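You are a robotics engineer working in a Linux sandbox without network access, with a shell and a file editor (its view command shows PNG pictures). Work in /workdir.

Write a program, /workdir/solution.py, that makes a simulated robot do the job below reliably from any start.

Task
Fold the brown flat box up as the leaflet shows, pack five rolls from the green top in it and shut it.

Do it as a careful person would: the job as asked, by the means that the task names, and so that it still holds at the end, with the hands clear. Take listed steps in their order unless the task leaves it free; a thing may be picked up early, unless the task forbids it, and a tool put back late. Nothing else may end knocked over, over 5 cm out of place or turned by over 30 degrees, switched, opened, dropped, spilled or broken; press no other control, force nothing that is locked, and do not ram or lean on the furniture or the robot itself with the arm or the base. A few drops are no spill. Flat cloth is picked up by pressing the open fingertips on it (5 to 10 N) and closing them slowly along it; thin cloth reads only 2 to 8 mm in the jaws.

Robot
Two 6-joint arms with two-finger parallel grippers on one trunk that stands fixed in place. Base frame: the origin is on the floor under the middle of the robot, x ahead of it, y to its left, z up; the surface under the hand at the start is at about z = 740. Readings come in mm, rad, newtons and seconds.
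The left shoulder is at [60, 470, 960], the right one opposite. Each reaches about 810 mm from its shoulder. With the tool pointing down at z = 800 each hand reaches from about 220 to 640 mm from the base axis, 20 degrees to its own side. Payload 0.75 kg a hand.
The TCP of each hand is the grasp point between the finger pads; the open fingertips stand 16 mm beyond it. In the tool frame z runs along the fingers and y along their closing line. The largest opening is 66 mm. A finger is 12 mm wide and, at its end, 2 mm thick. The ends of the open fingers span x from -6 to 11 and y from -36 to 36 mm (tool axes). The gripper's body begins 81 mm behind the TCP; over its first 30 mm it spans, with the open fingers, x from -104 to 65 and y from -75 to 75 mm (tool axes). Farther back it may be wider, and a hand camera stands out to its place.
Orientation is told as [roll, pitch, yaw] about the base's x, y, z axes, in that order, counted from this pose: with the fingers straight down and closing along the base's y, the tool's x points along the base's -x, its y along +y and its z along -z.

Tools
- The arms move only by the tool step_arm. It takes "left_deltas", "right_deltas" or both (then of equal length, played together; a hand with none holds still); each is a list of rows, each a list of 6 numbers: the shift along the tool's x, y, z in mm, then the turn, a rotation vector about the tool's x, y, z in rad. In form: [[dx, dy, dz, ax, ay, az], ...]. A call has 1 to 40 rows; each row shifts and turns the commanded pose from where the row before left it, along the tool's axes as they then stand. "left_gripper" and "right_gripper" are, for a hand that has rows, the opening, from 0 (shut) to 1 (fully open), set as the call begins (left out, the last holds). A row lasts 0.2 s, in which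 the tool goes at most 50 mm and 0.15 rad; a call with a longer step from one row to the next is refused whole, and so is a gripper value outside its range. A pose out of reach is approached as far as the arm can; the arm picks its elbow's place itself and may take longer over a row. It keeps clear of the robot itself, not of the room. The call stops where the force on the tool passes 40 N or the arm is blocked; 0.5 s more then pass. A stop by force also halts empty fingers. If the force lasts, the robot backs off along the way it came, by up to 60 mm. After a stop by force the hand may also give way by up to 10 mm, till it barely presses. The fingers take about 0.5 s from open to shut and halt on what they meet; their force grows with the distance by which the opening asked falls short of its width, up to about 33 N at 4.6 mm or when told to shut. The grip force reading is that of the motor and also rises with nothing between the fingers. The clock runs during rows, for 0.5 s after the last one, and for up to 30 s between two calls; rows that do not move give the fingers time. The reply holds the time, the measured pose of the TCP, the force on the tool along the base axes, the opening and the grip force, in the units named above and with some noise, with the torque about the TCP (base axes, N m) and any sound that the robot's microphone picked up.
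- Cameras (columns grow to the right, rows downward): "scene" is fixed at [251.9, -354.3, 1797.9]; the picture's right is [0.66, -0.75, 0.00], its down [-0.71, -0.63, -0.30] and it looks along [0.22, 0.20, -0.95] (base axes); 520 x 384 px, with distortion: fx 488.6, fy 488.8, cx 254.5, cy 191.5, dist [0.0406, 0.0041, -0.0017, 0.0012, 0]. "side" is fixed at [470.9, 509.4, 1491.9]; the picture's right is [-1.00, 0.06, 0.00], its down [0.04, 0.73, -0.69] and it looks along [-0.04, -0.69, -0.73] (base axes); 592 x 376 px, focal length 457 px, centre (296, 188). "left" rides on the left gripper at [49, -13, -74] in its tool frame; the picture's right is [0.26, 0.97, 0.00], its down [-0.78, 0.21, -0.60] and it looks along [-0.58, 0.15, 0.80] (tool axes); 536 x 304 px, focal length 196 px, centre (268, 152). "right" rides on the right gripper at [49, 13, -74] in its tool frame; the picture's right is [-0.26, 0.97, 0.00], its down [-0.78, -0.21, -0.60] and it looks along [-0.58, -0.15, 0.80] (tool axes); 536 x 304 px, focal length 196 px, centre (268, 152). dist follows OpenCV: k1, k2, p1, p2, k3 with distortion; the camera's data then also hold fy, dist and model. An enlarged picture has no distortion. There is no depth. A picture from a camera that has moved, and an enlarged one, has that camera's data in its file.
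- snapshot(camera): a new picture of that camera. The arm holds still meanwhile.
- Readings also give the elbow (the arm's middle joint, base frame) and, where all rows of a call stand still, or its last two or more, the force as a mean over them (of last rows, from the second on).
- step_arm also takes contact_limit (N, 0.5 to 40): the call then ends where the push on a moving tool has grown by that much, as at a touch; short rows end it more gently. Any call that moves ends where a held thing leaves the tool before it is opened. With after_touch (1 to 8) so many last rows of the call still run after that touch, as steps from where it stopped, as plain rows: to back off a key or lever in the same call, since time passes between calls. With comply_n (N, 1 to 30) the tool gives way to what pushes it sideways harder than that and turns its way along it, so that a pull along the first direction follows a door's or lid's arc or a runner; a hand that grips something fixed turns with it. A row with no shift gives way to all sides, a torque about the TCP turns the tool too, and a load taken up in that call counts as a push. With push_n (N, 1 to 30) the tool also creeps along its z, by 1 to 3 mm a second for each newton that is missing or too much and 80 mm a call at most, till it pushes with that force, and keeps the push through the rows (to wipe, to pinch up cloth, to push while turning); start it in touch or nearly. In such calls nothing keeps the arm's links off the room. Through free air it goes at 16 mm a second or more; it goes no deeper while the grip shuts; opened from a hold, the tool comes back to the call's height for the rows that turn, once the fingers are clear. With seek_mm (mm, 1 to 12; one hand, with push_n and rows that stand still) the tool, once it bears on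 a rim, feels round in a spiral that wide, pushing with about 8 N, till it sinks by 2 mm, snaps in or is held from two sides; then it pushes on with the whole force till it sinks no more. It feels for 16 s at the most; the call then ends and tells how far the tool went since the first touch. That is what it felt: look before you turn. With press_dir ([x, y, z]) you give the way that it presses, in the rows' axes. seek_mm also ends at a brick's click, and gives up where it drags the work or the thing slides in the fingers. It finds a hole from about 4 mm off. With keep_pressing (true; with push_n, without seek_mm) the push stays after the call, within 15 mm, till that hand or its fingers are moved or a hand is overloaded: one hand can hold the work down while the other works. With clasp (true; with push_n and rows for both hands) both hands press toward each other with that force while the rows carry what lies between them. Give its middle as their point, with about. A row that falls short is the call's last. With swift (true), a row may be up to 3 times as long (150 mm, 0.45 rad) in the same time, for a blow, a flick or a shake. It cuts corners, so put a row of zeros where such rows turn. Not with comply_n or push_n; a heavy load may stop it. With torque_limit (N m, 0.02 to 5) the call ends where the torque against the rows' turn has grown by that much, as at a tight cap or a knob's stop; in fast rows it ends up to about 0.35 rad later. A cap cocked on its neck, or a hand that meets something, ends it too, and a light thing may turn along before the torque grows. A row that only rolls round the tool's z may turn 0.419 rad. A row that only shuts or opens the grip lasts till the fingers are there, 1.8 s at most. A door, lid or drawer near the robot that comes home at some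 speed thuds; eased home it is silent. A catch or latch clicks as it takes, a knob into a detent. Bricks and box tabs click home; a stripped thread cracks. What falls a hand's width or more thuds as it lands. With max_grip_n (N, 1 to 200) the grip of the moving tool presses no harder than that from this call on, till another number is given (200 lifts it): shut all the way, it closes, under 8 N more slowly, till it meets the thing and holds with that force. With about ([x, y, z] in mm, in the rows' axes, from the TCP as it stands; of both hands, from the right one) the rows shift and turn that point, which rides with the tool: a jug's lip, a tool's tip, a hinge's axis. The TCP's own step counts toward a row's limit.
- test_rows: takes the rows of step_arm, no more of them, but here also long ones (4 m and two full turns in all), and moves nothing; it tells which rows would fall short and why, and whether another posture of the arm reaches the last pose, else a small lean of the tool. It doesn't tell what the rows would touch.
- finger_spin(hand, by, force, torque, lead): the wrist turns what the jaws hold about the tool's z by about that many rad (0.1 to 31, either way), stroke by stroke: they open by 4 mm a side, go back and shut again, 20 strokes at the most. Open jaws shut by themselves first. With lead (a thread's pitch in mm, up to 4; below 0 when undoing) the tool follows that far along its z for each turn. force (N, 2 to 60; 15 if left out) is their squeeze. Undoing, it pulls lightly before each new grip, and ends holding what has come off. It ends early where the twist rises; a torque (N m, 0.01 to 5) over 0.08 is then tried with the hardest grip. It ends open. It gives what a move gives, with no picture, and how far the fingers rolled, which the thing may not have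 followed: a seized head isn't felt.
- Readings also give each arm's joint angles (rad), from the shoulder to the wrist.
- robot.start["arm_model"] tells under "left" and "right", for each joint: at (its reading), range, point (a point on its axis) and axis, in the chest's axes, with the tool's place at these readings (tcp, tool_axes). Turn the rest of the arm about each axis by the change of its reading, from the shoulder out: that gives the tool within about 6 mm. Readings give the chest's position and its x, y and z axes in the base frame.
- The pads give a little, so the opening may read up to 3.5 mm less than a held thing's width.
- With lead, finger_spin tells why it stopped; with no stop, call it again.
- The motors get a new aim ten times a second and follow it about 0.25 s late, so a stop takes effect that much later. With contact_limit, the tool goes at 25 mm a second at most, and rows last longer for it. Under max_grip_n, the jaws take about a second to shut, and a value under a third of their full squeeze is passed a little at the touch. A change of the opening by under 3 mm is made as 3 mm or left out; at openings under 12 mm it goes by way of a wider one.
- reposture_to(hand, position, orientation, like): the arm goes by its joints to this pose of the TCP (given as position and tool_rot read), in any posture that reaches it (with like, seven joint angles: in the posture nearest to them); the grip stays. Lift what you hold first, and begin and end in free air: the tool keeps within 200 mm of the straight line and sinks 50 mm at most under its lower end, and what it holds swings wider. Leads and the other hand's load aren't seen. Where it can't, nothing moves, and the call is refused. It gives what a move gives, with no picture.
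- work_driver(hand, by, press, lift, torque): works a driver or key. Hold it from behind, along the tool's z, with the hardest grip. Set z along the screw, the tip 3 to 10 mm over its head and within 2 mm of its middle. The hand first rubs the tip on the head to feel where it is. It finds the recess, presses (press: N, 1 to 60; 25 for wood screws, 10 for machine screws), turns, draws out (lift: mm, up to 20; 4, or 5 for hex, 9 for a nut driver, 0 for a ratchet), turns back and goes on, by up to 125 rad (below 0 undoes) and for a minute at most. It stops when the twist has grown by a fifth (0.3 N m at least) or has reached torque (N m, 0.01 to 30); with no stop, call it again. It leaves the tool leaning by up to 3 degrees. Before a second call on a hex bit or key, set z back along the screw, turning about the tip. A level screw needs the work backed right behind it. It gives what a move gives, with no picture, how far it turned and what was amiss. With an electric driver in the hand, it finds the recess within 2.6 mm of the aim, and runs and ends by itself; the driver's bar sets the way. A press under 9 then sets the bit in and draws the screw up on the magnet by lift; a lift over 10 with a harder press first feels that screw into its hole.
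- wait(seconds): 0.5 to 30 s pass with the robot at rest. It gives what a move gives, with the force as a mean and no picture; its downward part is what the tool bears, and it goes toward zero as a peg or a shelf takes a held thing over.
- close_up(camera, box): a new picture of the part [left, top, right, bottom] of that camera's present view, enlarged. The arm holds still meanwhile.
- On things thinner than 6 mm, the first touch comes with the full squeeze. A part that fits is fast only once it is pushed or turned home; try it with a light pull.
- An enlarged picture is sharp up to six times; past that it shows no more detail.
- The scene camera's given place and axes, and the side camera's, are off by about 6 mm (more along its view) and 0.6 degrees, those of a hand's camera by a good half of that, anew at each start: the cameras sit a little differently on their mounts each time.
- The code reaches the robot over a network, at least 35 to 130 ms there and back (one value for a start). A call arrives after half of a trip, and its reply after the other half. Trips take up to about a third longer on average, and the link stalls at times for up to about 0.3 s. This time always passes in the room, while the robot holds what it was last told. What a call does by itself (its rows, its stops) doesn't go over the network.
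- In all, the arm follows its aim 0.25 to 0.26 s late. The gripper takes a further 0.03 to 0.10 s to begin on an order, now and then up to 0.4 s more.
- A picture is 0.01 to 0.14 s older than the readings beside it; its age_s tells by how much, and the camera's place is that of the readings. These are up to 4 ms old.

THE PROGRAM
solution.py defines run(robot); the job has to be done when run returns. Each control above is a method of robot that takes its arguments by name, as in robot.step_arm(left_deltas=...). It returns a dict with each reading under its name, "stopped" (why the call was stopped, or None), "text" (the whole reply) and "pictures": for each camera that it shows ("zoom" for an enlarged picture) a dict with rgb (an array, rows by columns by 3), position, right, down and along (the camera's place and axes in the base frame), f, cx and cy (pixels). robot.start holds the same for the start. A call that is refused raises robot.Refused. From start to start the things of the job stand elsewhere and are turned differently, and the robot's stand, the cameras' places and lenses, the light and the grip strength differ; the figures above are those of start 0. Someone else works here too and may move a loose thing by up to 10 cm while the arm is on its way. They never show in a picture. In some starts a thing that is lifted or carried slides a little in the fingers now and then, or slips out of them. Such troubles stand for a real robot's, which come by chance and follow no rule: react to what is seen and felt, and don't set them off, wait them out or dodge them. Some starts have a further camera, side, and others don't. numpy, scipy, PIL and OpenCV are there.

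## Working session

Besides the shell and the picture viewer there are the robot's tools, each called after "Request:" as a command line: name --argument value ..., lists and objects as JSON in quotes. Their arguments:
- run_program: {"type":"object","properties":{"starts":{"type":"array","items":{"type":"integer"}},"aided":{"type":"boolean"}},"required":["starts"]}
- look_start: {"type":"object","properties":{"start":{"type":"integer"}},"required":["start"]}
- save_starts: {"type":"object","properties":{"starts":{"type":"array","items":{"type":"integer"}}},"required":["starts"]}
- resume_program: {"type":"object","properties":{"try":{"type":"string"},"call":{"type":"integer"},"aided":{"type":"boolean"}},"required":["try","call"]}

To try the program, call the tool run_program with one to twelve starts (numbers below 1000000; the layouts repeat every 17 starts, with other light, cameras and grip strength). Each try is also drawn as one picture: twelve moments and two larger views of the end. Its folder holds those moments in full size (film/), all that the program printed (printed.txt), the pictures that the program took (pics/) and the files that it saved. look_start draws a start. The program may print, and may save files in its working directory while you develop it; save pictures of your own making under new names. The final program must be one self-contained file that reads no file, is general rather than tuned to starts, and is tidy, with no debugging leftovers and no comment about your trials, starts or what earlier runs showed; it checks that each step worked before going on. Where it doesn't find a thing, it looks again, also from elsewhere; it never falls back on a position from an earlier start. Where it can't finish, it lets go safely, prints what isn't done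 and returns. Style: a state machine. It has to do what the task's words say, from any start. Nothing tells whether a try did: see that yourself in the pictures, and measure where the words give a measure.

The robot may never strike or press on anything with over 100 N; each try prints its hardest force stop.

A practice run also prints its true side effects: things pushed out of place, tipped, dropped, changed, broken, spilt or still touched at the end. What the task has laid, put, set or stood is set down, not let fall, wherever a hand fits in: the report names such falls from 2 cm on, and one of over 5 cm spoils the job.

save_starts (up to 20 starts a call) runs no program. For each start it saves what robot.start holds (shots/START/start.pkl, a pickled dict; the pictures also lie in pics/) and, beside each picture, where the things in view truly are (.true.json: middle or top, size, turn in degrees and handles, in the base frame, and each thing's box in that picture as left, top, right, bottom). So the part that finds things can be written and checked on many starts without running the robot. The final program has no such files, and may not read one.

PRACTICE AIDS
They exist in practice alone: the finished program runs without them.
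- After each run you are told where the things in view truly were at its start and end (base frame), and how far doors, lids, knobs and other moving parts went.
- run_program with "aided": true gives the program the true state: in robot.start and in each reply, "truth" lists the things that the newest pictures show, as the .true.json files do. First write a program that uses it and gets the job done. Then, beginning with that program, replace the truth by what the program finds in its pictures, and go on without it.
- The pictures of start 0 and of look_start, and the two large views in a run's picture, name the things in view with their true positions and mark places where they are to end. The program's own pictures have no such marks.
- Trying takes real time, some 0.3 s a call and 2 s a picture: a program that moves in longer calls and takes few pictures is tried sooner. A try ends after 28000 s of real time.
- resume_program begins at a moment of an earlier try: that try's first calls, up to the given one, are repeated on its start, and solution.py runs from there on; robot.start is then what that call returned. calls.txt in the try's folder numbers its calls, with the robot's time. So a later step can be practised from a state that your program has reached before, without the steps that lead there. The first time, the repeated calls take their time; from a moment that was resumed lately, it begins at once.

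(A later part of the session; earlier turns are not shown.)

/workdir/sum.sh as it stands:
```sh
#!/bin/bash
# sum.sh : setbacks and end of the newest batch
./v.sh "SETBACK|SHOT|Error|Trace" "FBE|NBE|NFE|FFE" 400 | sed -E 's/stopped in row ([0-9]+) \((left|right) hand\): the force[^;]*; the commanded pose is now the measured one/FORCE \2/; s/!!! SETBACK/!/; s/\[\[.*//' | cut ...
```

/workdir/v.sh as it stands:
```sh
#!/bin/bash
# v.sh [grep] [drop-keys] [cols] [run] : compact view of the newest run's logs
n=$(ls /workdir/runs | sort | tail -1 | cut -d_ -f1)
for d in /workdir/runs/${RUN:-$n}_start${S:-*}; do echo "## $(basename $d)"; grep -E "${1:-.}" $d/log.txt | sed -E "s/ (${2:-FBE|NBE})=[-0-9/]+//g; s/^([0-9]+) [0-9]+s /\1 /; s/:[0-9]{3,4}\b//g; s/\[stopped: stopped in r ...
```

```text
truly, at the start (base frame, mm): brown flat box middle [404.0, -220.0, 741.0], turned 168.0 degrees; roll middle [339.0, 84.0, 750.0], turned -14.0 degrees; brown flat box inside top [404.0, -221.0, 743.0], turned 168.0 degrees; roll middle [298.0, -11.0, 750.0], turned -103.0 degrees; roll middle [433.0, 36.0, 750.0], turned 9.0 degrees; roll middle [454.0, 170.0, 750.0], turned 45.0 degrees; roll middle [556.0, 2.0, 750.0], turned 101.0 degrees; brown flat box right side middle [274.0, -193.0, 741.0], turned to 0.0 degrees (shut 90.0, open 0.0); brown flat box back wall middle [383.0, -326.0, 741.0], turned to -0.0 degrees (shut 90.0, open 0.0); brown flat box right back ear middle [253.0, -298.0, 741.0], turned to 0.0 degrees (shut 90.0, open 0.0); brown flat box front wall middle [426.0, -113.0, 741.0], turned to -0.0 degrees (shut 90.0, open 0.0); brown flat box right front ear middle [296.0, -88.0, 741.0], turned to -0.0 degrees (shut 90.0, open 0.0); brown flat box wall top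 middle [432.0, -84.0, 741.0], turned to -0.0 degrees (shut 90.0, open 0.0); brown flat box left side middle [535.0, -246.0, 741.0], turned to 0.0 degrees (shut 90.0, open 0.0); brown flat box lid middle [362.0, -427.0, 741.0], turned to -0.0 degrees (shut 90.0, open 0.0); brown flat box inner wall middle [438.0, -55.0, 741.0], turned to -0.0 degrees (shut 90.0, open 0.0)
truly, at the end (base frame, mm): brown flat box middle [388.0, 21.0, 741.0], turned 180.0 degrees; roll middle [386.0, 16.0, 753.0], turned 30.0 degrees; brown flat box inside top [388.0, 19.0, 743.0], turned 180.0 degrees; roll middle [438.0, 56.0, 753.0], turned -36.0 degrees; roll middle [338.0, -22.0, 753.0], turned 76.0 degrees; roll middle [338.0, 59.0, 753.0], turned -111.0 degrees; roll middle [435.0, -24.0, 753.0], turned -16.0 degrees; hinge pin middle [465.0, 572.0, 759.0], turned -90.0 degrees; brown flat box wall top middle [389.0, 100.0, 795.0], turned to 81.5 degrees (shut 90.0, open 0.0); brown flat box right front ear middle [312.0, 100.0, 768.0], turned to 89.6 degrees (shut 90.0, open 0.0); brown flat box front wall middle [389.0, 103.0, 768.0], turned to 89.5 degrees (shut 90.0, open 0.0); brown flat box inner wall middle [389.0, 96.0, 769.0], turned to 97.7 degrees (shut 90.0, open 0.0); brown flat box lid flap middle [389.0, 92.0, 766.0], turned to 88.2 degrees (shut 90.0, open 0.0); brown flat box left front ear middle [466.0, 99.0, 768.0], turned to 89.6 degrees (shut 90.0, open 0.0)
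truly, parts that move: brown flat box right side turns from 90 (shut) to 0 (open) degrees: 0 at the start, 0 to 146 on the way, 89.5 at the end; brown flat box back wall turns from 90 (shut) to 0 (open) degrees: -0 at the start, -4.6 to 90.5 on the way, 90.3 at the end; brown flat box right back ear turns from 90 (shut) to 0 (open) degrees: 0 at the start, -25.9 to 171.2 on the way, 89.8 at the end; brown flat box front wall turns from 90 (shut) to 0 (open) degrees: -0 at the start, -0.6 to 91.6 on the way, 89.5 at the end; brown flat box right front ear turns from 90 (shut) to 0 (open) degrees: -0 at the start, -26 to 172 on the way, 89.6 at the end; brown flat box wall top turns from 90 (shut) to 0 (open) degrees: -0 at the start, -0.1 to 97.6 on the way, 81.5 at the end; brown flat box left side turns from 90 (shut) to 0 (open) degrees: 0 at the start, 0 to 140 on the way, 89.4 at the end; brown flat box lid turns from 90 (shut) to 0 (open) degrees: -0 at the start, -7 to 92.1 on the way, 92.1 at the end

start 251: the program ran to its end; ended at 1376 s after 870 calls; force stops 0; side effects: none; picture: runs/136_start251/film.png
truly, at the start (base frame, mm): brown flat box middle [479.0, -197.0, 741.0], turned 167.0 degrees; roll middle [503.0, 81.0, 750.0], turned 87.0 degrees; brown flat box inside top [478.0, -199.0, 743.0], turned 167.0 degrees; roll middle [321.0, 63.0, 750.0], turned -100.0 degrees; roll middle [521.0, 210.0, 750.0], turned 50.0 degrees; roll middle [374.0, 164.0, 750.0], turned -63.0 degrees; roll middle [406.0, 54.0, 750.0], turned 21.0 degrees; brown flat box right side middle [349.0, -168.0, 741.0], turned to 0.0 degrees (shut 90.0, open 0.0); brown flat box right back ear middle [325.0, -273.0, 741.0], turned to 0.0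 degrees (shut 90.0, open 0.0); brown flat box right front ear middle [372.0, -63.0, 741.0], turned to -0.0 degrees (shut 90.0, open 0.0); brown flat box back wall middle [455.0, -303.0, 741.0], turned to -0.0 degrees (shut 90.0, open 0.0); brown flat box front wall middle [502.0, -92.0, 741.0], turned to -0.0 degrees (shut 90.0, open 0.0); brown flat box wall top middle [509.0, -63.0, 741.0], turned to -0.0 degrees (shut 90.0, open 0.0); brown flat box right lid wing middle [312.0, -380.0, 741.0], turned to 0.0 degrees (shut 90.0, open 0.0); brown flat box inner wall middle [515.0, -34.0, 741.0], turned to -0.0 degrees (shut 90.0, open 0.0); brown flat box lid middle [433.0, -404.0, 741.0], turned to 0.0 degrees (shut 90.0, open 0.0)
truly, at the end (base frame, mm): brown flat box middle [398.0, 64.0, 741.0], turned 177.0 degrees; roll middle [354.0, 104.0, 753.0], turned -112.0 degrees; brown flat box inside top [398.0, 63.0, 743.0], turned 177.0 degrees; roll middle [452.0, 96.0, 753.0], turned 61.0 degrees; roll middle [400.0, 64.0, 753.0], turned -49.0 degrees; roll middle [351.0, 25.0, 753.0], turned -18.0 degrees; roll middle [448.0, 22.0, 753.0], turned -13.0 degrees; hinge pin middle [465.0, 622.0, 759.0], turned -90.0 degrees; pin rest middle [445.0, 625.0, 750.0], turned -90.0 degrees; brown flat box wall top middle [402.0, 143.0, 795.0], turned to 80.5 degrees (shut 90.0, open 0.0); brown flat box right front ear middle [325.0, 146.0, 768.0], turned to 89.6 degrees (shut 90.0, open 0.0); hinge pin middle [503.0, 622.0, 759.0], turned -90.0 degrees; brown flat box front wall middle [402.0, 146.0, 768.0], turned to 89.5 degrees (shut 90.0, open 0.0); brown flat box inner wall middle [402.0, 139.0, 770.0], turned to 98.6 degrees (shut 90.0, open 0.0); brown flat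 box lid flap middle [402.0, 135.0, 766.0], turned to 85.2 degrees (shut 90.0, open 0.0); brown flat box left front ear middle [479.0, 139.0, 768.0], turned to 89.6 degrees (shut 90.0, open 0.0)
truly, parts that move: brown flat box right side turns from 90 (shut) to 0 (open) degrees: 0 at the start, 0 to 141.4 on the way, 89.7 at the end; brown flat box right back ear turns from 90 (shut) to 0 (open) degrees: 0 at the start, -14.1 to 171.3 on the way, 89.5 at the end; brown flat box right front ear turns from 90 (shut) to 0 (open) degrees: -0 at the start, -14.2 to 168 on the way, 89.6 at the end; brown flat box back wall turns from 90 (shut) to 0 (open) degrees: -0 at the start, -0.3 to 90.5 on the way, 87.6 at the end; brown flat box front wall turns from 90 (shut) to 0 (open) degrees: -0 at the start, -0.2 to 93.5 on the way, 89.5 at the end; brown flat box wall top turns from 90 (shut) to 0 (open) degrees: -0 at the start, -0.1 to 98.3 on the way, 80.5 at the end; brown flat box right lid wing turns from 90 (shut) to 0 (open) degrees: 0 at the start, 0 to 165.9 on the way, 91.7 at the end; brown flat box inner wall turns from 90 (shut) to 0 (open) degrees: -0 at the start, -0 to 114 on the way, 98.6 at the end

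start 252: the program ran to its end; ended at 1921 s after 1298 calls; force stops 0; side effects: none; picture: runs/136_start252/film.png
truly, at the start (base frame, mm): brown flat box middle [433.0, -153.0, 741.0], turned 178.0 degrees; roll middle [395.0, 122.0, 750.0], turned -10.0 degrees; brown flat box inside top [433.0, -155.0, 743.0], turned 178.0 degrees; roll middle [313.0, 135.0, 750.0], turned -79.0 degrees; roll middle [551.0, 141.0, 750.0], turned 119.0 degrees; roll middle [476.0, 226.0, 750.0], turned 94.0 degrees; roll middle [362.0, 245.0, 750.0], turned -70.0 degrees; brown flat box right side middle [300.0, -148.0, 741.0], turned to 0.0 degrees (shut 90.0, open 0.0); brown flat box right front ear middle [305.0, -41.0, 741.0], turned to -0.0 degrees (shut 90.0, open 0.0); brown flat box front wall middle [437.0, -45.0, 741.0], turned to -0.0 degrees (shut 90.0, open 0.0); brown flat box wall top middle [439.0, -15.0, 741.0], turned to -0.0 degrees (shut 90.0, open 0.0); brown flat box inner wall middle [440.0, 14.0, 741.0], turned to -0.0 degrees (shut 90.0, open 0.0); brown flat box right back ear middle [296.0, -255.0, 741.0], turned to 0.0 degrees (shut 90.0, open 0.0); brown flat box back wall middle [429.0, -262.0, 741.0], turned to -0.0 degrees (shut 90.0, open 0.0); brown flat box left side middle [566.0, -159.0, 741.0], turned to 0.0 degrees (shut 90.0, open 0.0); brown flat box left front ear middle [570.0, -51.0, 741.0], turned to -0.0 degrees (shut 90.0, open 0.0)
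truly, at the end (base frame, mm): brown flat box middle [394.0, 59.0, 741.0], turned -179.0 degrees; roll middle [345.0, 13.0, 753.0], turned 66.0 degrees; brown flat box inside top [394.0, 57.0, 743.0], turned -179.0 degrees; roll middle [446.0, 13.0, 753.0], turned -113.0 degrees; roll middle [394.0, 54.0, 753.0], turned 30.0 degrees; roll middle [443.0, 98.0, 753.0], turned 35.0 degrees; roll middle [346.0, 94.0, 753.0], turned -121.0 degrees; hinge pin middle [389.0, 672.0, 759.0], turned -90.0 degrees; hinge pin middle [427.0, 672.0, 759.0], turned -90.0 degrees; brown flat box wall top middle [393.0, 137.0, 795.0], turned to 83.9 degrees (shut 90.0, open 0.0); hinge pin middle [465.0, 672.0, 759.0], turned -90.0 degrees; brown flat box right front ear middle [316.0, 136.0, 768.0], turned to 89.6 degrees (shut 90.0, open 0.0); pin rest middle [445.0, 675.0, 750.0], turned -90.0 degrees; brown flat box front wall middle [393.0, 140.0, 768.0], turned to 89.5 degrees (shut 90.0, open 0.0); brown flat box inner wall middle [393.0, 133.0, 769.0], turned to 95.2 degrees (shut 90.0, open 0.0); hinge pin middle [503.0, 672.0, 759.0], turned -90.0 degrees
truly, parts that move: brown flat box right side turns from 90 (shut) to 0 (open) degrees: 0 at the start, -0.3 to 140 on the way, 89.5 at the end; brown flat box right front ear turns from 90 (shut) to 0 (open) degrees: -0 at the start, -11 to 166.8 on the way, 89.6 at the end; brown flat box front wall turns from 90 (shut) to 0 (open) degrees: -0 at the start, -0.2 to 90.6 on the way, 89.5 at the end; brown flat box wall top turns from 90 (shut) to 0 (open) degrees: -0 at the start, -0.2 to 98.4 on the way, 83.9 at the end; brown flat box inner wall turns from 90 (shut) to 0 (open) degrees: -0 at the start, -1.4 to 109.2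 on the way, 95.2 at the end; brown flat box right back ear turns from 90 (shut) to 0 (open) degrees: 0 at the start, -11 to 168.7 on the way, 89.6 at the end; brown flat box back wall turns from 90 (shut) to 0 (open) degrees: -0 at the start, -0.4 to 90.5 on the way, 87.5 at the end; brown flat box left side turns from 90 (shut) to 0 (open) degrees: 0 at the start, 0 to 139.2 on the way, 89.5 at the end

start 253: the program ran to its end; ended at 1426 s after 883 calls; force stops 0; side effects: none; picture: runs/136_start253/film.png
truly, at the start (base frame, mm): brown flat box middle [447.0, -162.0, 741.0], turned 175.0 degrees; roll middle [390.0, 80.0, 750.0], turned 10.0 degrees; brown flat box inside top [447.0, -164.0, 743.0], turned 175.0 degrees; roll middle [491.0, 112.0, 750.0], turned 85.0 degrees; roll middle [490.0, 195.0, 750.0], turned 30.0 degrees; roll middle [272.0, 45.0, 750.0], turned -88.0 degrees; roll middle [274.0, 173.0, 750.0], turned -52.0 degrees; brown flat box right side middle [314.0, -151.0, 741.0], turned to 0.0 degrees (shut 90.0, open 0.0); brown flat box right front ear middle [323.0, -44.0, 741.0], turned to -0.0 degrees (shut 90.0, open 0.0); brown flat box front wall middle [456.0, -54.0, 741.0], turned to -0.0 degrees (shut 90.0, open 0.0); brown flat box wall top middle [458.0, -24.0, 741.0], turned to -0.0 degrees (shut 90.0, open 0.0); brown flat box right back ear middle [306.0, -258.0, 741.0], turned to 0.0 degrees (shut 90.0, open 0.0); brown flat box inner wall middle [460.0, 5.0, 741.0], turned to -0.0 degrees (shut 90.0, open 0.0); brown flat box back wall middle [438.0, -270.0, 741.0], turned to -0.0 degrees (shut 90.0, open 0.0); brown flat box left side middle [580.0, -173.0, 741.0], turned to 0.0 degrees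 (shut 90.0, open 0.0); brown flat box left front ear middle [588.0, -66.0, 741.0], turned to -0.0 degrees (shut 90.0, open 0.0)
truly, at the end (base frame, mm): brown flat box middle [400.0, 26.0, 741.0], turned -179.0 degrees; roll middle [352.0, -19.0, 753.0], turned 67.0 degrees; brown flat box inside top [400.0, 24.0, 743.0], turned -179.0 degrees; roll middle [350.0, 62.0, 753.0], turned -33.0 degrees; roll middle [446.0, 65.0, 753.0], turned -117.0 degrees; roll middle [451.0, -17.0, 753.0], turned -110.0 degrees; roll middle [402.0, 24.0, 753.0], turned 56.0 degrees; brown flat box wall top middle [398.0, 104.0, 795.0], turned to 81.0 degrees (shut 90.0, open 0.0); brown flat box right front ear middle [321.0, 103.0, 768.0], turned to 89.6 degrees (shut 90.0, open 0.0); brown flat box front wall middle [398.0, 108.0, 768.0], turned to 89.5 degrees (shut 90.0, open 0.0); brown flat box inner wall middle [399.0, 101.0, 770.0], turned to 98.1 degrees (shut 90.0, open 0.0); brown flat box lid flap middle [399.0, 96.0, 766.0], turned to 86.4 degrees (shut 90.0, open 0.0); brown flat box left front ear middle [476.0, 105.0, 768.0], turned to 89.6 degrees (shut 90.0, open 0.0)
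truly, parts that move: brown flat box right side turns from 90 (shut) to 0 (open) degrees: 0 at the start, 0 to 139.7 on the way, 89.6 at the end; brown flat box right front ear turns from 90 (shut) to 0 (open) degrees: -0 at the start, -10.4 to 167.4 on the way, 89.6 at the end; brown flat box front wall turns from 90 (shut) to 0 (open) degrees: -0 at the start, -0.2 to 90.7 on the way, 89.5 at the end; brown flat box wall top turns from 90 (shut) to 0 (open) degrees: -0 at the start, -0.1 to 98.4 on the way, 81 at the end; brown flat box right back ear turns from 90 (shut) to 0 (open) degrees: 0 at the start, -10.3 to 168.7 on the way, 89.5 at the end; brown flat box inner wall turns from 90 (shut) to 0 (open) degrees: -0 at the start, -1.3 to 110.4 on the way, 98.1 at the end; brown flat box back wall turns from 90 (shut) to 0 (open) degrees: -0 at the start, -0.6 to 90.5 on the way, 88.9 at the end; brown flat box left side turns from 90 (shut) to 0 (open) degrees: 0 at the start, 0 to 138 on the way, 89.6 at the end

start 254: the program ran to its end; ended at 1396 s after 900 calls; force stops 0; side effects: none; picture: runs/136_start254/film.png
truly, at the start (base frame, mm): brown flat box middle [516.0, -298.0, 741.0], turned 171.0 degrees; roll middle [463.0, 67.0, 750.0], turned 26.0 degrees; brown flat box inside top [516.0, -299.0, 743.0], turned 171.0 degrees; roll middle [454.0, -17.0, 750.0], turned 19.0 degrees; roll middle [366.0, -48.0, 750.0], turned -107.0 degrees; roll middle [370.0, 103.0, 750.0], turned -11.0 degrees; roll middle [561.0, 12.0, 750.0], turned 140.0 degrees; brown flat box right side middle [385.0, -277.0, 741.0], turned to 0.0 degrees (shut 90.0, open 0.0); brown flat box right front ear middle [402.0, -171.0, 741.0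], turned to -0.0 degrees (shut 90.0, open 0.0); brown flat box right back ear middle [368.0, -383.0, 741.0], turned to 0.0 degrees (shut 90.0, open 0.0); brown flat box front wall middle [533.0, -191.0, 741.0], turned to -0.0 degrees (shut 90.0, open 0.0); brown flat box wall top middle [538.0, -161.0, 741.0], turned to -0.0 degrees (shut 90.0, open 0.0); brown flat box inner wall middle [543.0, -132.0, 741.0], turned to -0.0 degrees (shut 90.0, open 0.0); brown flat box back wall middle [499.0, -405.0, 741.0], turned to -0.0 degrees (shut 90.0, open 0.0); brown flat box right lid wing middle [362.0, -490.0, 741.0], turned to 0.0 degrees (shut 90.0, open 0.0); brown flat box lid middle [483.0, -506.0, 741.0], turned to 0.0 degrees (shut 90.0, open 0.0)
truly, at the end (base frame, mm): brown flat box middle [392.0, 60.0, 741.0], turned 180.0 degrees; roll middle [440.0, 100.0, 753.0], turned -50.0 degrees; brown flat box inside top [392.0, 59.0, 743.0], turned 180.0 degrees; roll middle [344.0, 95.0, 753.0], turned -8.0 degrees; roll middle [439.0, 17.0, 753.0], turned -21.0 degrees; roll middle [390.0, 58.0, 753.0], turned -56.0 degrees; hinge pin middle [438.0, 572.0, 759.0], turned -90.0 degrees; hinge pin middle [476.0, 572.0, 759.0], turned -90.0 degrees; hinge pin middle [514.0, 572.0, 759.0], turned -90.0 degrees; pin rest middle [495.0, 575.0, 750.0], turned -90.0 degrees; brown flat box wall top middle [393.0, 139.0, 795.0], turned to 81.0 degrees (shut 90.0, open 0.0); brown flat box right front ear middle [316.0, 139.0, 768.0], turned to 89.6 degrees (shut 90.0, open 0.0); hinge pin middle [552.0, 572.0, 759.0], turned -90.0 degrees; brown flat box front wall middle [393.0, 142.0, 768.0], turned to 89.5 degrees (shut 90.0, open 0.0); brown flat box inner wall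 middle [393.0, 135.0, 770.0], turned to 98.1 degrees (shut 90.0, open 0.0); brown flat box lid flap middle [393.0, 131.0, 769.0], turned to 86.4 degrees (shut 90.0, open 0.0)
truly, parts that move: brown flat box right side turns from 90 (shut) to 0 (open) degrees: 0 at the start, 0 to 141.6 on the way, 89.5 at the end; brown flat box right front ear turns from 90 (shut) to 0 (open) degrees: -0 at the start, -14.5 to 168.7 on the way, 89.6 at the end; brown flat box right back ear turns from 90 (shut) to 0 (open) degrees: 0 at the start, -14.4 to 168.5 on the way, 89.5 at the end; brown flat box front wall turns from 90 (shut) to 0 (open) degrees: -0 at the start, -0.6 to 91.5 on the way, 89.5 at the end; brown flat box wall top turns from 90 (shut) to 0 (open) degrees: -0 at the start, -0.1 to 98.4 on the way, 81 at the end; brown flat box inner wall turns from 90 (shut) to 0 (open) degrees: -0 at the start, -0.1 to 110.9 on the way, 98.1 at the end; brown flat box back wall turns from 90 (shut) to 0 (open) degrees: -0 at the start, -0.3 to 90.5 on the way, 87.4 at the end; brown flat box right lid wing turns from 90 (shut) to 0 (open) degrees: 0 at the start, 0 to 165.1 on the way, 90 at the end

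start 232: the program ran to its end; ended at 1442 s after 909 calls; force stops 0; side effects: none; picture: runs/136_start232/film.png
truly, at the start (base frame, mm): brown flat box middle [411.0, -333.0, 741.0], turned -154.0 degrees; roll middle [450.0, 52.0, 750.0], turned 51.0 degrees; brown flat box inside top [411.0, -335.0, 743.0], turned -154.0 degrees; roll middle [335.0, 18.0, 750.0], turned -39.0 degrees; roll middle [332.0, -74.0, 750.0], turned -115.0 degrees; roll middle [564.0, -101.0, 750.0], turned 132.0 degrees; roll middle [453.0, -73.0, 750.0], turned 11.0 degrees; brown flat box back wall middle [457.0, -431.0, 741.0], turned to -0.0 degrees (shut 90.0, open 0.0); brown flat box right back ear middle [337.0, -487.0, 741.0], turned to 0.0 degrees (shut 90.0, open 0.0); brown flat box right side middle [291.0, -390.0, 741.0], turned to 0.0 degrees (shut 90.0, open 0.0); brown flat box lid middle [502.0, -524.0, 741.0], turned to 0.0 degrees (shut 90.0, open 0.0); brown flat box right lid wing middle [393.0, -579.0, 741.0], turned to 0.0 degrees (shut 90.0, open 0.0); brown flat box left back ear middle [577.0, -373.0, 741.0], turned to 0.0 degrees (shut 90.0, open 0.0); brown flat box inner wall middle [338.0, -182.0, 741.0], turned to -0.0 degrees (shut 90.0, open 0.0); brown flat box left lid wing middle [614.0, -474.0, 741.0], turned to 0.0 degrees (shut 90.0, open 0.0); brown flat box left side middle [531.0, -275.0, 741.0], turned to 0.0 degrees (shut 90.0, open 0.0)
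truly, at the end (base frame, mm): brown flat box middle [403.0, 26.0, 741.0], turned 179.0 degrees; roll middle [454.0, 58.0, 753.0], turned 6.0 degrees; brown flat box inside top [403.0, 24.0, 743.0], turned 179.0 degrees; roll middle [357.0, 63.0, 753.0], turned -9.0 degrees; roll middle [403.0, 20.0, 753.0], turned 77.0 degrees; roll middle [453.0, -17.0, 753.0], turned -139.0 degrees; roll middle [357.0, -17.0, 753.0], turned 116.0 degrees; hinge pin middle [389.0, 472.0, 759.0], turned -90.0 degrees; hinge pin middle [427.0, 472.0, 759.0], turned -90.0 degrees; hinge pin middle [465.0, 472.0, 759.0], turned -90.0 degrees; pin rest middle [445.0, 475.0, 750.0], turned -90.0 degrees; hinge pin middle [503.0, 472.0, 759.0], turned -90.0 degrees; brown flat box wall top middle [404.0, 104.0, 795.0], turned to 82.2 degrees (shut 90.0, open 0.0); brown flat box right front ear middle [327.0, 106.0, 768.0], turned to 89.6 degrees (shut 90.0, open 0.0); brown flat box front wall middle [404.0, 108.0, 768.0], turned to 89.5 degrees (shut 90.0, open 0.0); brown flat box inner wall middle [404.0, 100.0, 769.0], turned to 97.0 degrees (shut 90.0, open 0.0)
truly, parts that move: brown flat box back wall turns from 90 (shut) to 0 (open) degrees: -0 at the start, -0.5 to 90.5 on the way, 87.4 at the end; brown flat box right back ear turns from 90 (shut) to 0 (open) degrees: 0 at the start, -29.7 to 172 on the way, 89.4 at the end; brown flat box right side turns from 90 (shut) to 0 (open) degrees: 0 at the start, 0 to 147.6 on the way, 89.7 at the end; brown flat box lid turns from 90 (shut) to 0 (open) degrees: 0 at the start, -0.5 to 94.8 on the way, 94.7 at the end; brown flat box right lid wing turns from 90 (shut) to 0 (open) degrees: 0 at the start, 0 to 167 on the way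, 93.3 at the end; brown flat box left back ear turns from 90 (shut) to 0 (open) degrees: 0 at the start, -12.3 to 172 on the way, 89.5 at the end; brown flat box inner wall turns from 90 (shut) to 0 (open) degrees: -0 at the start, -1.6 to 110.6 on the way, 97 at the end; brown flat box left lid wing turns from 90 (shut) to 0 (open) degrees: 0 at the start, 0 to 164.1 on the way, 89.3 at the end
```

```bash
cd /workdir; ./sum.sh; cat seg.sh pic.py
```

```text
## 136_start232
SHOT end front=90 inner=97 rim=82 box 403 26 -1 
## 136_start244
! survey the box does not look as expected observe <- look_from <- calibrate <- survey
! clear stopped in row 8 (left hand): the held thing left the tool; the commanded pose is now the measured one send <- move <- travel <- carry <- shift_roll <- put_aside 
! back_ears the box does not look as expected observe <- sweep_ear <- turn_ears_in <- back_ears
! back_ears the box does not look as expected observe <- sweep_ear <- turn_ears_in <- back_ears
! back_ears the box does not look as expected observe <- sweep_ear <- turn_ears_in <- back_ears
! back_ears the box does not look as expected observe <- sweep_ear <- turn_ears_in <- back_ears
SHOT end FS=75 NS=73 rim=20 box 386 -72 0 
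## 136_start245
SHOT end front=90 inner=98 rim=81 tuck=86 box 400 28 0 
## 136_start246
SHOT end front=90 inner=99 lid=93 NS=90 NW=92 rim=80 tuck=87 box 396 64 1 
## 136_start247
! lid_flaps the box does not look as expected observe <- look_from <- measure_flap <- fold_flap <- lid_flaps
! pack a roll is not where it was carry <- pack
SHOT end front=90 inner=98 rim=81 box 394 66 1 
## 136_start248
SHOT end front=90 inner=96 rim=83 tuck=86 box 404 28 1 
## 136_start249
SHOT end front=90 inner=97 NS=90 rim=82 tuck=86 box 401 39 1 
## 136_start250
! near_side FORCE right send <- push <- fold <- fold_flap <- near_side
! lid_flaps FORCE right send <- land <- fold_flap <- lid_flaps
! lid_flaps FORCE right send <- push <- fold <- fold_flap <- lid_flaps
! lid_flaps FORCE right send <- push <- fold <- fold_flap <- lid_flaps
SHOT end front=90 inner=98 rim=82 tuck=88 box 388 21 0 
## 136_start251
SHOT end front=90 inner=99 rim=80 tuck=85 box 398 64 -3 
## 136_start252
! near_side the near side does not stay up fold_flap <- near_side
! near_side the near side does not stay up fold_flap <- near_side
SHOT end front=90 inner=95 rim=84 box 394 59 1 
## 136_start253
! check the lid does not stay shut check
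SHOT end front=90 inner=98 rim=81 tuck=86 box 400 26 1 
## 136_start254
SHOT end front=90 inner=98 rim=81 box 392 60 0 
#!/bin/bash
# seg.sh RUN START from-call to-call [drop-keys-regex]
awk -v a=$3 -v b=$4 '{n=$1+0} n>=a&&n<=b || (/^!!!|^===/ && last>=a && last<=b) {print} n>0{last=n}' /workdir/runs/$(printf %03d $((10#$1)))_start$2/log.txt | sed -E "s/ (${5:-FBE|NBE})=[-0-9/]+//g; s/^([0-9]+) [0-9]+s /\1 /; s/\[stopped: stopped in row [0-9]+ \([a-z]+ hand\): the (held thing|force)[^]]*\]/[\1]/; s/:[0-9]{4} / /" | cut -c1-${6:-165}
#!/usr/bin/env python3
"""pic.py RUN/START:CALL ... -> tmp/m.png"""
import sys,glob,cv2,numpy as np,os
def path(spec):
    rs,call=spec.split(':'); run,st=rs.split('/'); d=glob.glob(f'/workdir/runs/{int(run):03d}_start{st}')[0]
    calls=[int(l.split()[0]) for l in open(d+'/calls.txt') if 'snapshot' in l or 'close_up' in l]
    pics=sorted([p for p in glob.glob(d+'/pics/*.png') if not os.path.basename(p).startswith('000')],key=lambda p:int(os.path.basename(p).split('_')[0]))
    return pics[calls.index(int(call))]
if __name__=='__main__':
    ims=[]
    for s in sys.argv[1:]:
        p=path(s); print(p); im=cv2.imread(p); im=cv2.resize(im,(536,int(im.shape[0]*536/im.shape[1]))); c=np.zeros((400,536,3),np.uint8); c[:min(400,im.shape[0])]=im[:400]; cv2.putText(c,s,(5,395),0,0.6,(255,255,255),1); ims.append(c)
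    if len(ims)%2 and len(ims)>1: ims.append(np.zeros_like(ims[0]))
    cv2.imwrite('/workdir/tmp/m.png',ims[0] if len(ims)==1 else np.vstack([np.hstack(ims[i:i+2]) for i in range(0,len(ims),2)]))
```

View /workdir/runs/136_start244/film.png

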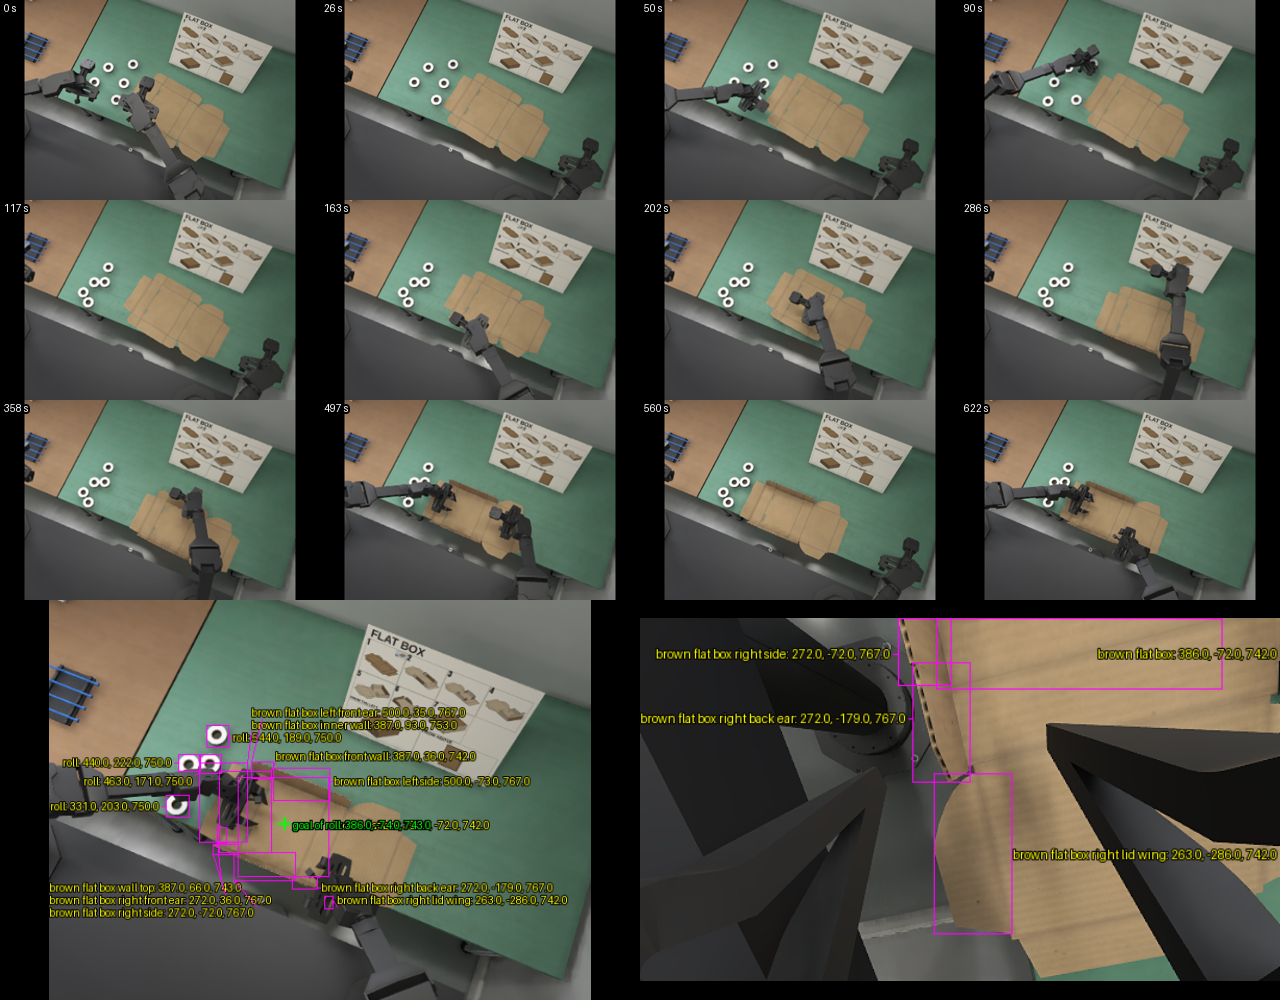

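```bash
cd /workdir && grep -E "SEE|SETBACK|MARK" runs/136_start244/log.txt | cut -c1-170 | awk 'NR<22 || NR>52'; cat lk.py
```

```text
=== MARK survey.0 real 0
3 SEE scene locate:1308 ok clash 0.01 0.1s box 443 -174 -8.3 err [-7.1 -0.1  0.7] 
5 SEE right calibrate:1332 ok clash 0.01 0.2s box 448 -179 -8.4 err [-2.3 -5.3  0.6] 
7 SEE right calibrate:1332 ok clash 0.02 0.1s box 449 -175 -8.7 err [-0.9 -0.8  0.3] 
9 SEE right calibrate:1332 FAIL clash 1.00 0.1s box 449 -175 -8.7 err [-0.9 -0.8  0.3] 
9 SEE right calibrate:1332 FAIL clash 1.00 0.1s box 449 -175 -8.7 err [-0.9 -0.8  0.3] 
!!! SETBACK survey the box does not look as expected observe:1315 <- look_from:1323 <- calibrate:1332 <- survey:1810
13 SEE scene locate:1308 ok clash 0.01 0.1s box 449 -175 -8.7 err [-1.2 -0.8  0.3] 
=== MARK survey.13 real 13
14 SEE scene locate:1308 ok clash 0.01 0.2s box 449 -175 -8.6 err [-1.3 -0.6  0.4] 
16 SEE right calibrate:1332 ok clash 0.01 0.1s box 449 -175 -8.6 err [-1.4 -0.8  0.4] 
18 SEE right calibrate:1332 ok clash 0.02 0.1s box 449 -174 -8.7 err [-0.6 -0.3  0.3] 
20 SEE right calibrate:1332 ok clash 0.03 0.1s box 449 -174 -8.7 err [-0.6 -0.   0.3] 
23 SEE left calibrate:1332 ok clash 0.01 0.3s box 451 -176 -9.0 err [ 0.8 -1.6  0. ] 
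25 SEE left calibrate:1332 ok clash 0.02 0.1s box 451 -176 -8.9 err [ 0.7 -1.6  0.1] 
27 SEE left calibrate:1332 ok clash 0.01 0.1s box 450 -175 -8.9 err [ 0.2 -0.8  0.1] 
=== MARK clear.27 real 27
!!! SETBACK clear stopped in row 8 (left hand): the held thing left the tool; the commanded pose is now the measured one send:903 <- move:929 <- travel:959 <- carry:1751 
69 SEE scene locate:1308 ok clash 0.01 0.1s box 450 -175 -8.8 err [-0.  -1.2  0.2] 
=== MARK clear.69 real 57
=== MARK near_side.72 real 60
259 SEE right measure_flap:1465 ok clash 0.02 0.4s box 425 -255 -0.5 err [-1.4 -2.7  0.5] rim=1/-0 NFE=3/-0
261 SEE right measure_flap:1465 ok clash 0.02 0.6s box 424 -255 -0.4 err [-2.1 -3.   0.6] rim=2/-0
263 SEE right fold_flap:1477 ok clash 0.04 0.1s box 424 -254 -0.4 err [-1.9 -2.4  0.6] 
281 SEE right measure_flap:1465 ok clash 0.01 0.4s box 428 -271 1.0 err [-1.6 -2.6  0. ] rim=13/14
283 SEE right measure_flap:1465 ok clash 0.02 0.5s box 428 -271 1.1 err [-1.7 -3.   0.1] rim=16/14
285 SEE right fold_flap:1477 ok clash 0.04 0.1s box 428 -270 1.1 err [-1.7 -2.5  0.1] 
302 SEE right measure_flap:1465 ok clash 0.01 0.4s box 436 -295 3.3 err [-1.5 -2.6  0.3] rim=20/21
304 SEE right measure_flap:1465 ok clash 0.02 0.7s box 435 -295 3.4 err [-1.5 -2.7  0.4] rim=20/21
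=== MARK back_ears.304 real 269
306 SEE right bring:1431 ok clash 0.08 0.1s box 434 -295 3.3 err [-3.  -2.6  0.3] 
313 SEE right bring:1440 ok clash 0.07 0.1s box 395 -84 -0.7 err [-2.  -1.8  0.3] 
321 SEE right sweep_ear:1493 FAIL clash 1.00 0.0s box 395 -84 -0.7 err [-3.  -0.8  0.3] 
321 SEE right sweep_ear:1493 FAIL clash 1.00 0.0s box 395 -84 -0.7 err [-3.  -0.8  0.3] 
!!! SETBACK back_ears the box does not look as expected observe:1315 <- sweep_ear:1493 <- turn_ears_in:1509 <- back_ears:1847
330 SEE scene locate:1308 ok clash 0.08 0.2s box 390 -81 -0.1 err [-2.6 -2.2  0.9] 
331 SEE scene recover:2046 ok clash 0.06 0.4s box 391 -81 -0.2 err [-2.3 -2.   0.8] 
331 SEE scene recover:2046 ok clash 0.06 0.5s box 391 -81 -0.2 err [-2.2 -1.9  0.8] 
=== MARK back_ears.331 real 295
339 SEE right sweep_ear:1493 FAIL clash 1.00 0.0s box 391 -81 -0.2 err [-2.2 -0.9  0.8] 
339 SEE right sweep_ear:1493 FAIL clash 1.00 0.0s box 391 -81 -0.2 err [-2.2 -0.9  0.8] 
!!! SETBACK back_ears the box does not look as expected observe:1315 <- sweep_ear:1493 <- turn_ears_in:1509 <- back_ears:1847
346 SEE scene locate:1308 ok clash 0.04 0.3s box 386 -73 -0.0 err [-3.  -2.2 -0. ] 
347 SEE scene recover:2046 ok clash 0.04 0.4s box 386 -73 -0.1 err [-2.5 -2.  -0.1] 
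347 SEE scene recover:2046 ok clash 0.04 0.5s box 387 -73 -0.1 err [-2.4 -2.  -0.1] 
=== MARK back_ears.347 real 313
355 SEE right sweep_ear:1493 FAIL clash 1.00 0.0s box 387 -73 -0.1 err [-3.4  1.   0.9] 
355 SEE right sweep_ear:1493 FAIL clash 1.00 0.0s box 387 -73 -0.1 err [-3.4  1.   0.9] 
!!! SETBACK back_ears the box does not look as expected observe:1315 <- sweep_ear:1493 <- turn_ears_in:1509 <- back_ears:1847
364 SEE scene locate:1308 ok clash 0.05 0.2s box 383 -74 0.3 err [-2.5 -2.   0.3] 
365 SEE scene recover:2046 ok clash 0.05 0.5s box 384 -74 0.2 err [-2.1 -1.9  0.2] 
365 SEE scene recover:2046 ok clash 0.04 0.5s box 384 -74 0.2 err [-2.1 -1.9  0.2] 
=== MARK back_ears.365 real 332
372 SEE right sweep_ear:1493 FAIL clash 1.00 0.0s box 384 -74 0.2 err [-3.1  0.1  0.2] 
372 SEE right sweep_ear:1493 FAIL clash 1.00 0.0s box 384 -74 0.2 err [-3.1  0.1  0.2] 
!!! SETBACK back_ears the box does not look as expected observe:1315 <- sweep_ear:1493 <- turn_ears_in:1509 <- back_ears:1847
"""offline access to recorded looks"""
import sys,glob,pickle,os
sys.path.insert(0,'/workdir/tmp')
from sol import *
np.set_printoptions(linewidth=200,suppress=True,precision=1)
def looks(pattern):
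    for f in sorted(glob.glob(f'/workdir/runs/{pattern}/looks.pkl')):
        with open(f,'rb') as h:
            while True:
                try: d=pickle.load(h)
                except EOFError: break
                d['run']=f.split('/')[-2]; yield d
def view_of(d):
    p=dict(d['picture']); p['rgb']=np.ascontiguousarray(cv2.imdecode(p['rgb'],1)[:,:,::-1])
    v=View(d['name'],p); v.joints,v.mount,v.rgb=d['joints'],d['mount'],p['rgb']
    w=World(); w.x,w.cov=d['x'].copy(),d['cov'].copy(); v.pose=w.camera(v)
    if 'hidden' in d: v.hidden=np.unpackbits(d['hidden'])[:v.hidden.size].reshape(v.hidden.shape)
    elif d['name']!='scene': v.hide(v.pose@inverse(v.mount),{'pin':50,'bring':40}.get(d['where'].split(':')[0],66))
    return v,w
def draw(v,w,gain=1.3,scale=1.5,colour=(0,0,255)):
    im=cv2.resize(np.clip(v.rgb[:,:,::-1]*gain,0,255).astype(np.uint8),None,fx=scale,fy=scale,interpolation=cv2.INTER_CUBIC)
    if w is not None:
        im[cv2.resize(v.hidden,im.shape[1::-1])>0,0]=150
        fr=panel_frames(w.folds()); B=w.box_in(v)
        for n in PANELS:
            for p in edges_in_view(v,n,B@fr[n])[1]: cv2.circle(im,tuple(int(c) for c in (p+0.5)*scale),1,colour,-1)
    return im
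def sheet(ims,cols=2,name='/workdir/tmp/m.png'):
    h,w=ims[0].shape[:2]; ims=[cv2.resize(i,(w,h)) for i in ims]
    while len(ims)%cols: ims.append(np.zeros_like(ims[0]))
    cv2.imwrite(name,np.vstack([np.hstack(ims[i:i+cols]) for i in range(0,len(ims),cols)]))
if __name__=='__main__':
    ims=[]
    for a in sys.argv[1:]:
        run,ns=a.split(':')
        for d in looks(run.replace('/','_start')):
            if str(d['n']) in ns.split(','):
                v,w=view_of(d); w.x=d['after']; im=draw(v,None if os.environ.get('RAW') else w,float(os.environ.get('GAIN',1.3)),1.3); cv2.putText(im,f"{d['run']} {d['n']}",(5,15),0,0.5,(0,255,255)); ims.append(im)
    sheet(ims,2 if len(ims)>1 else 1)
```

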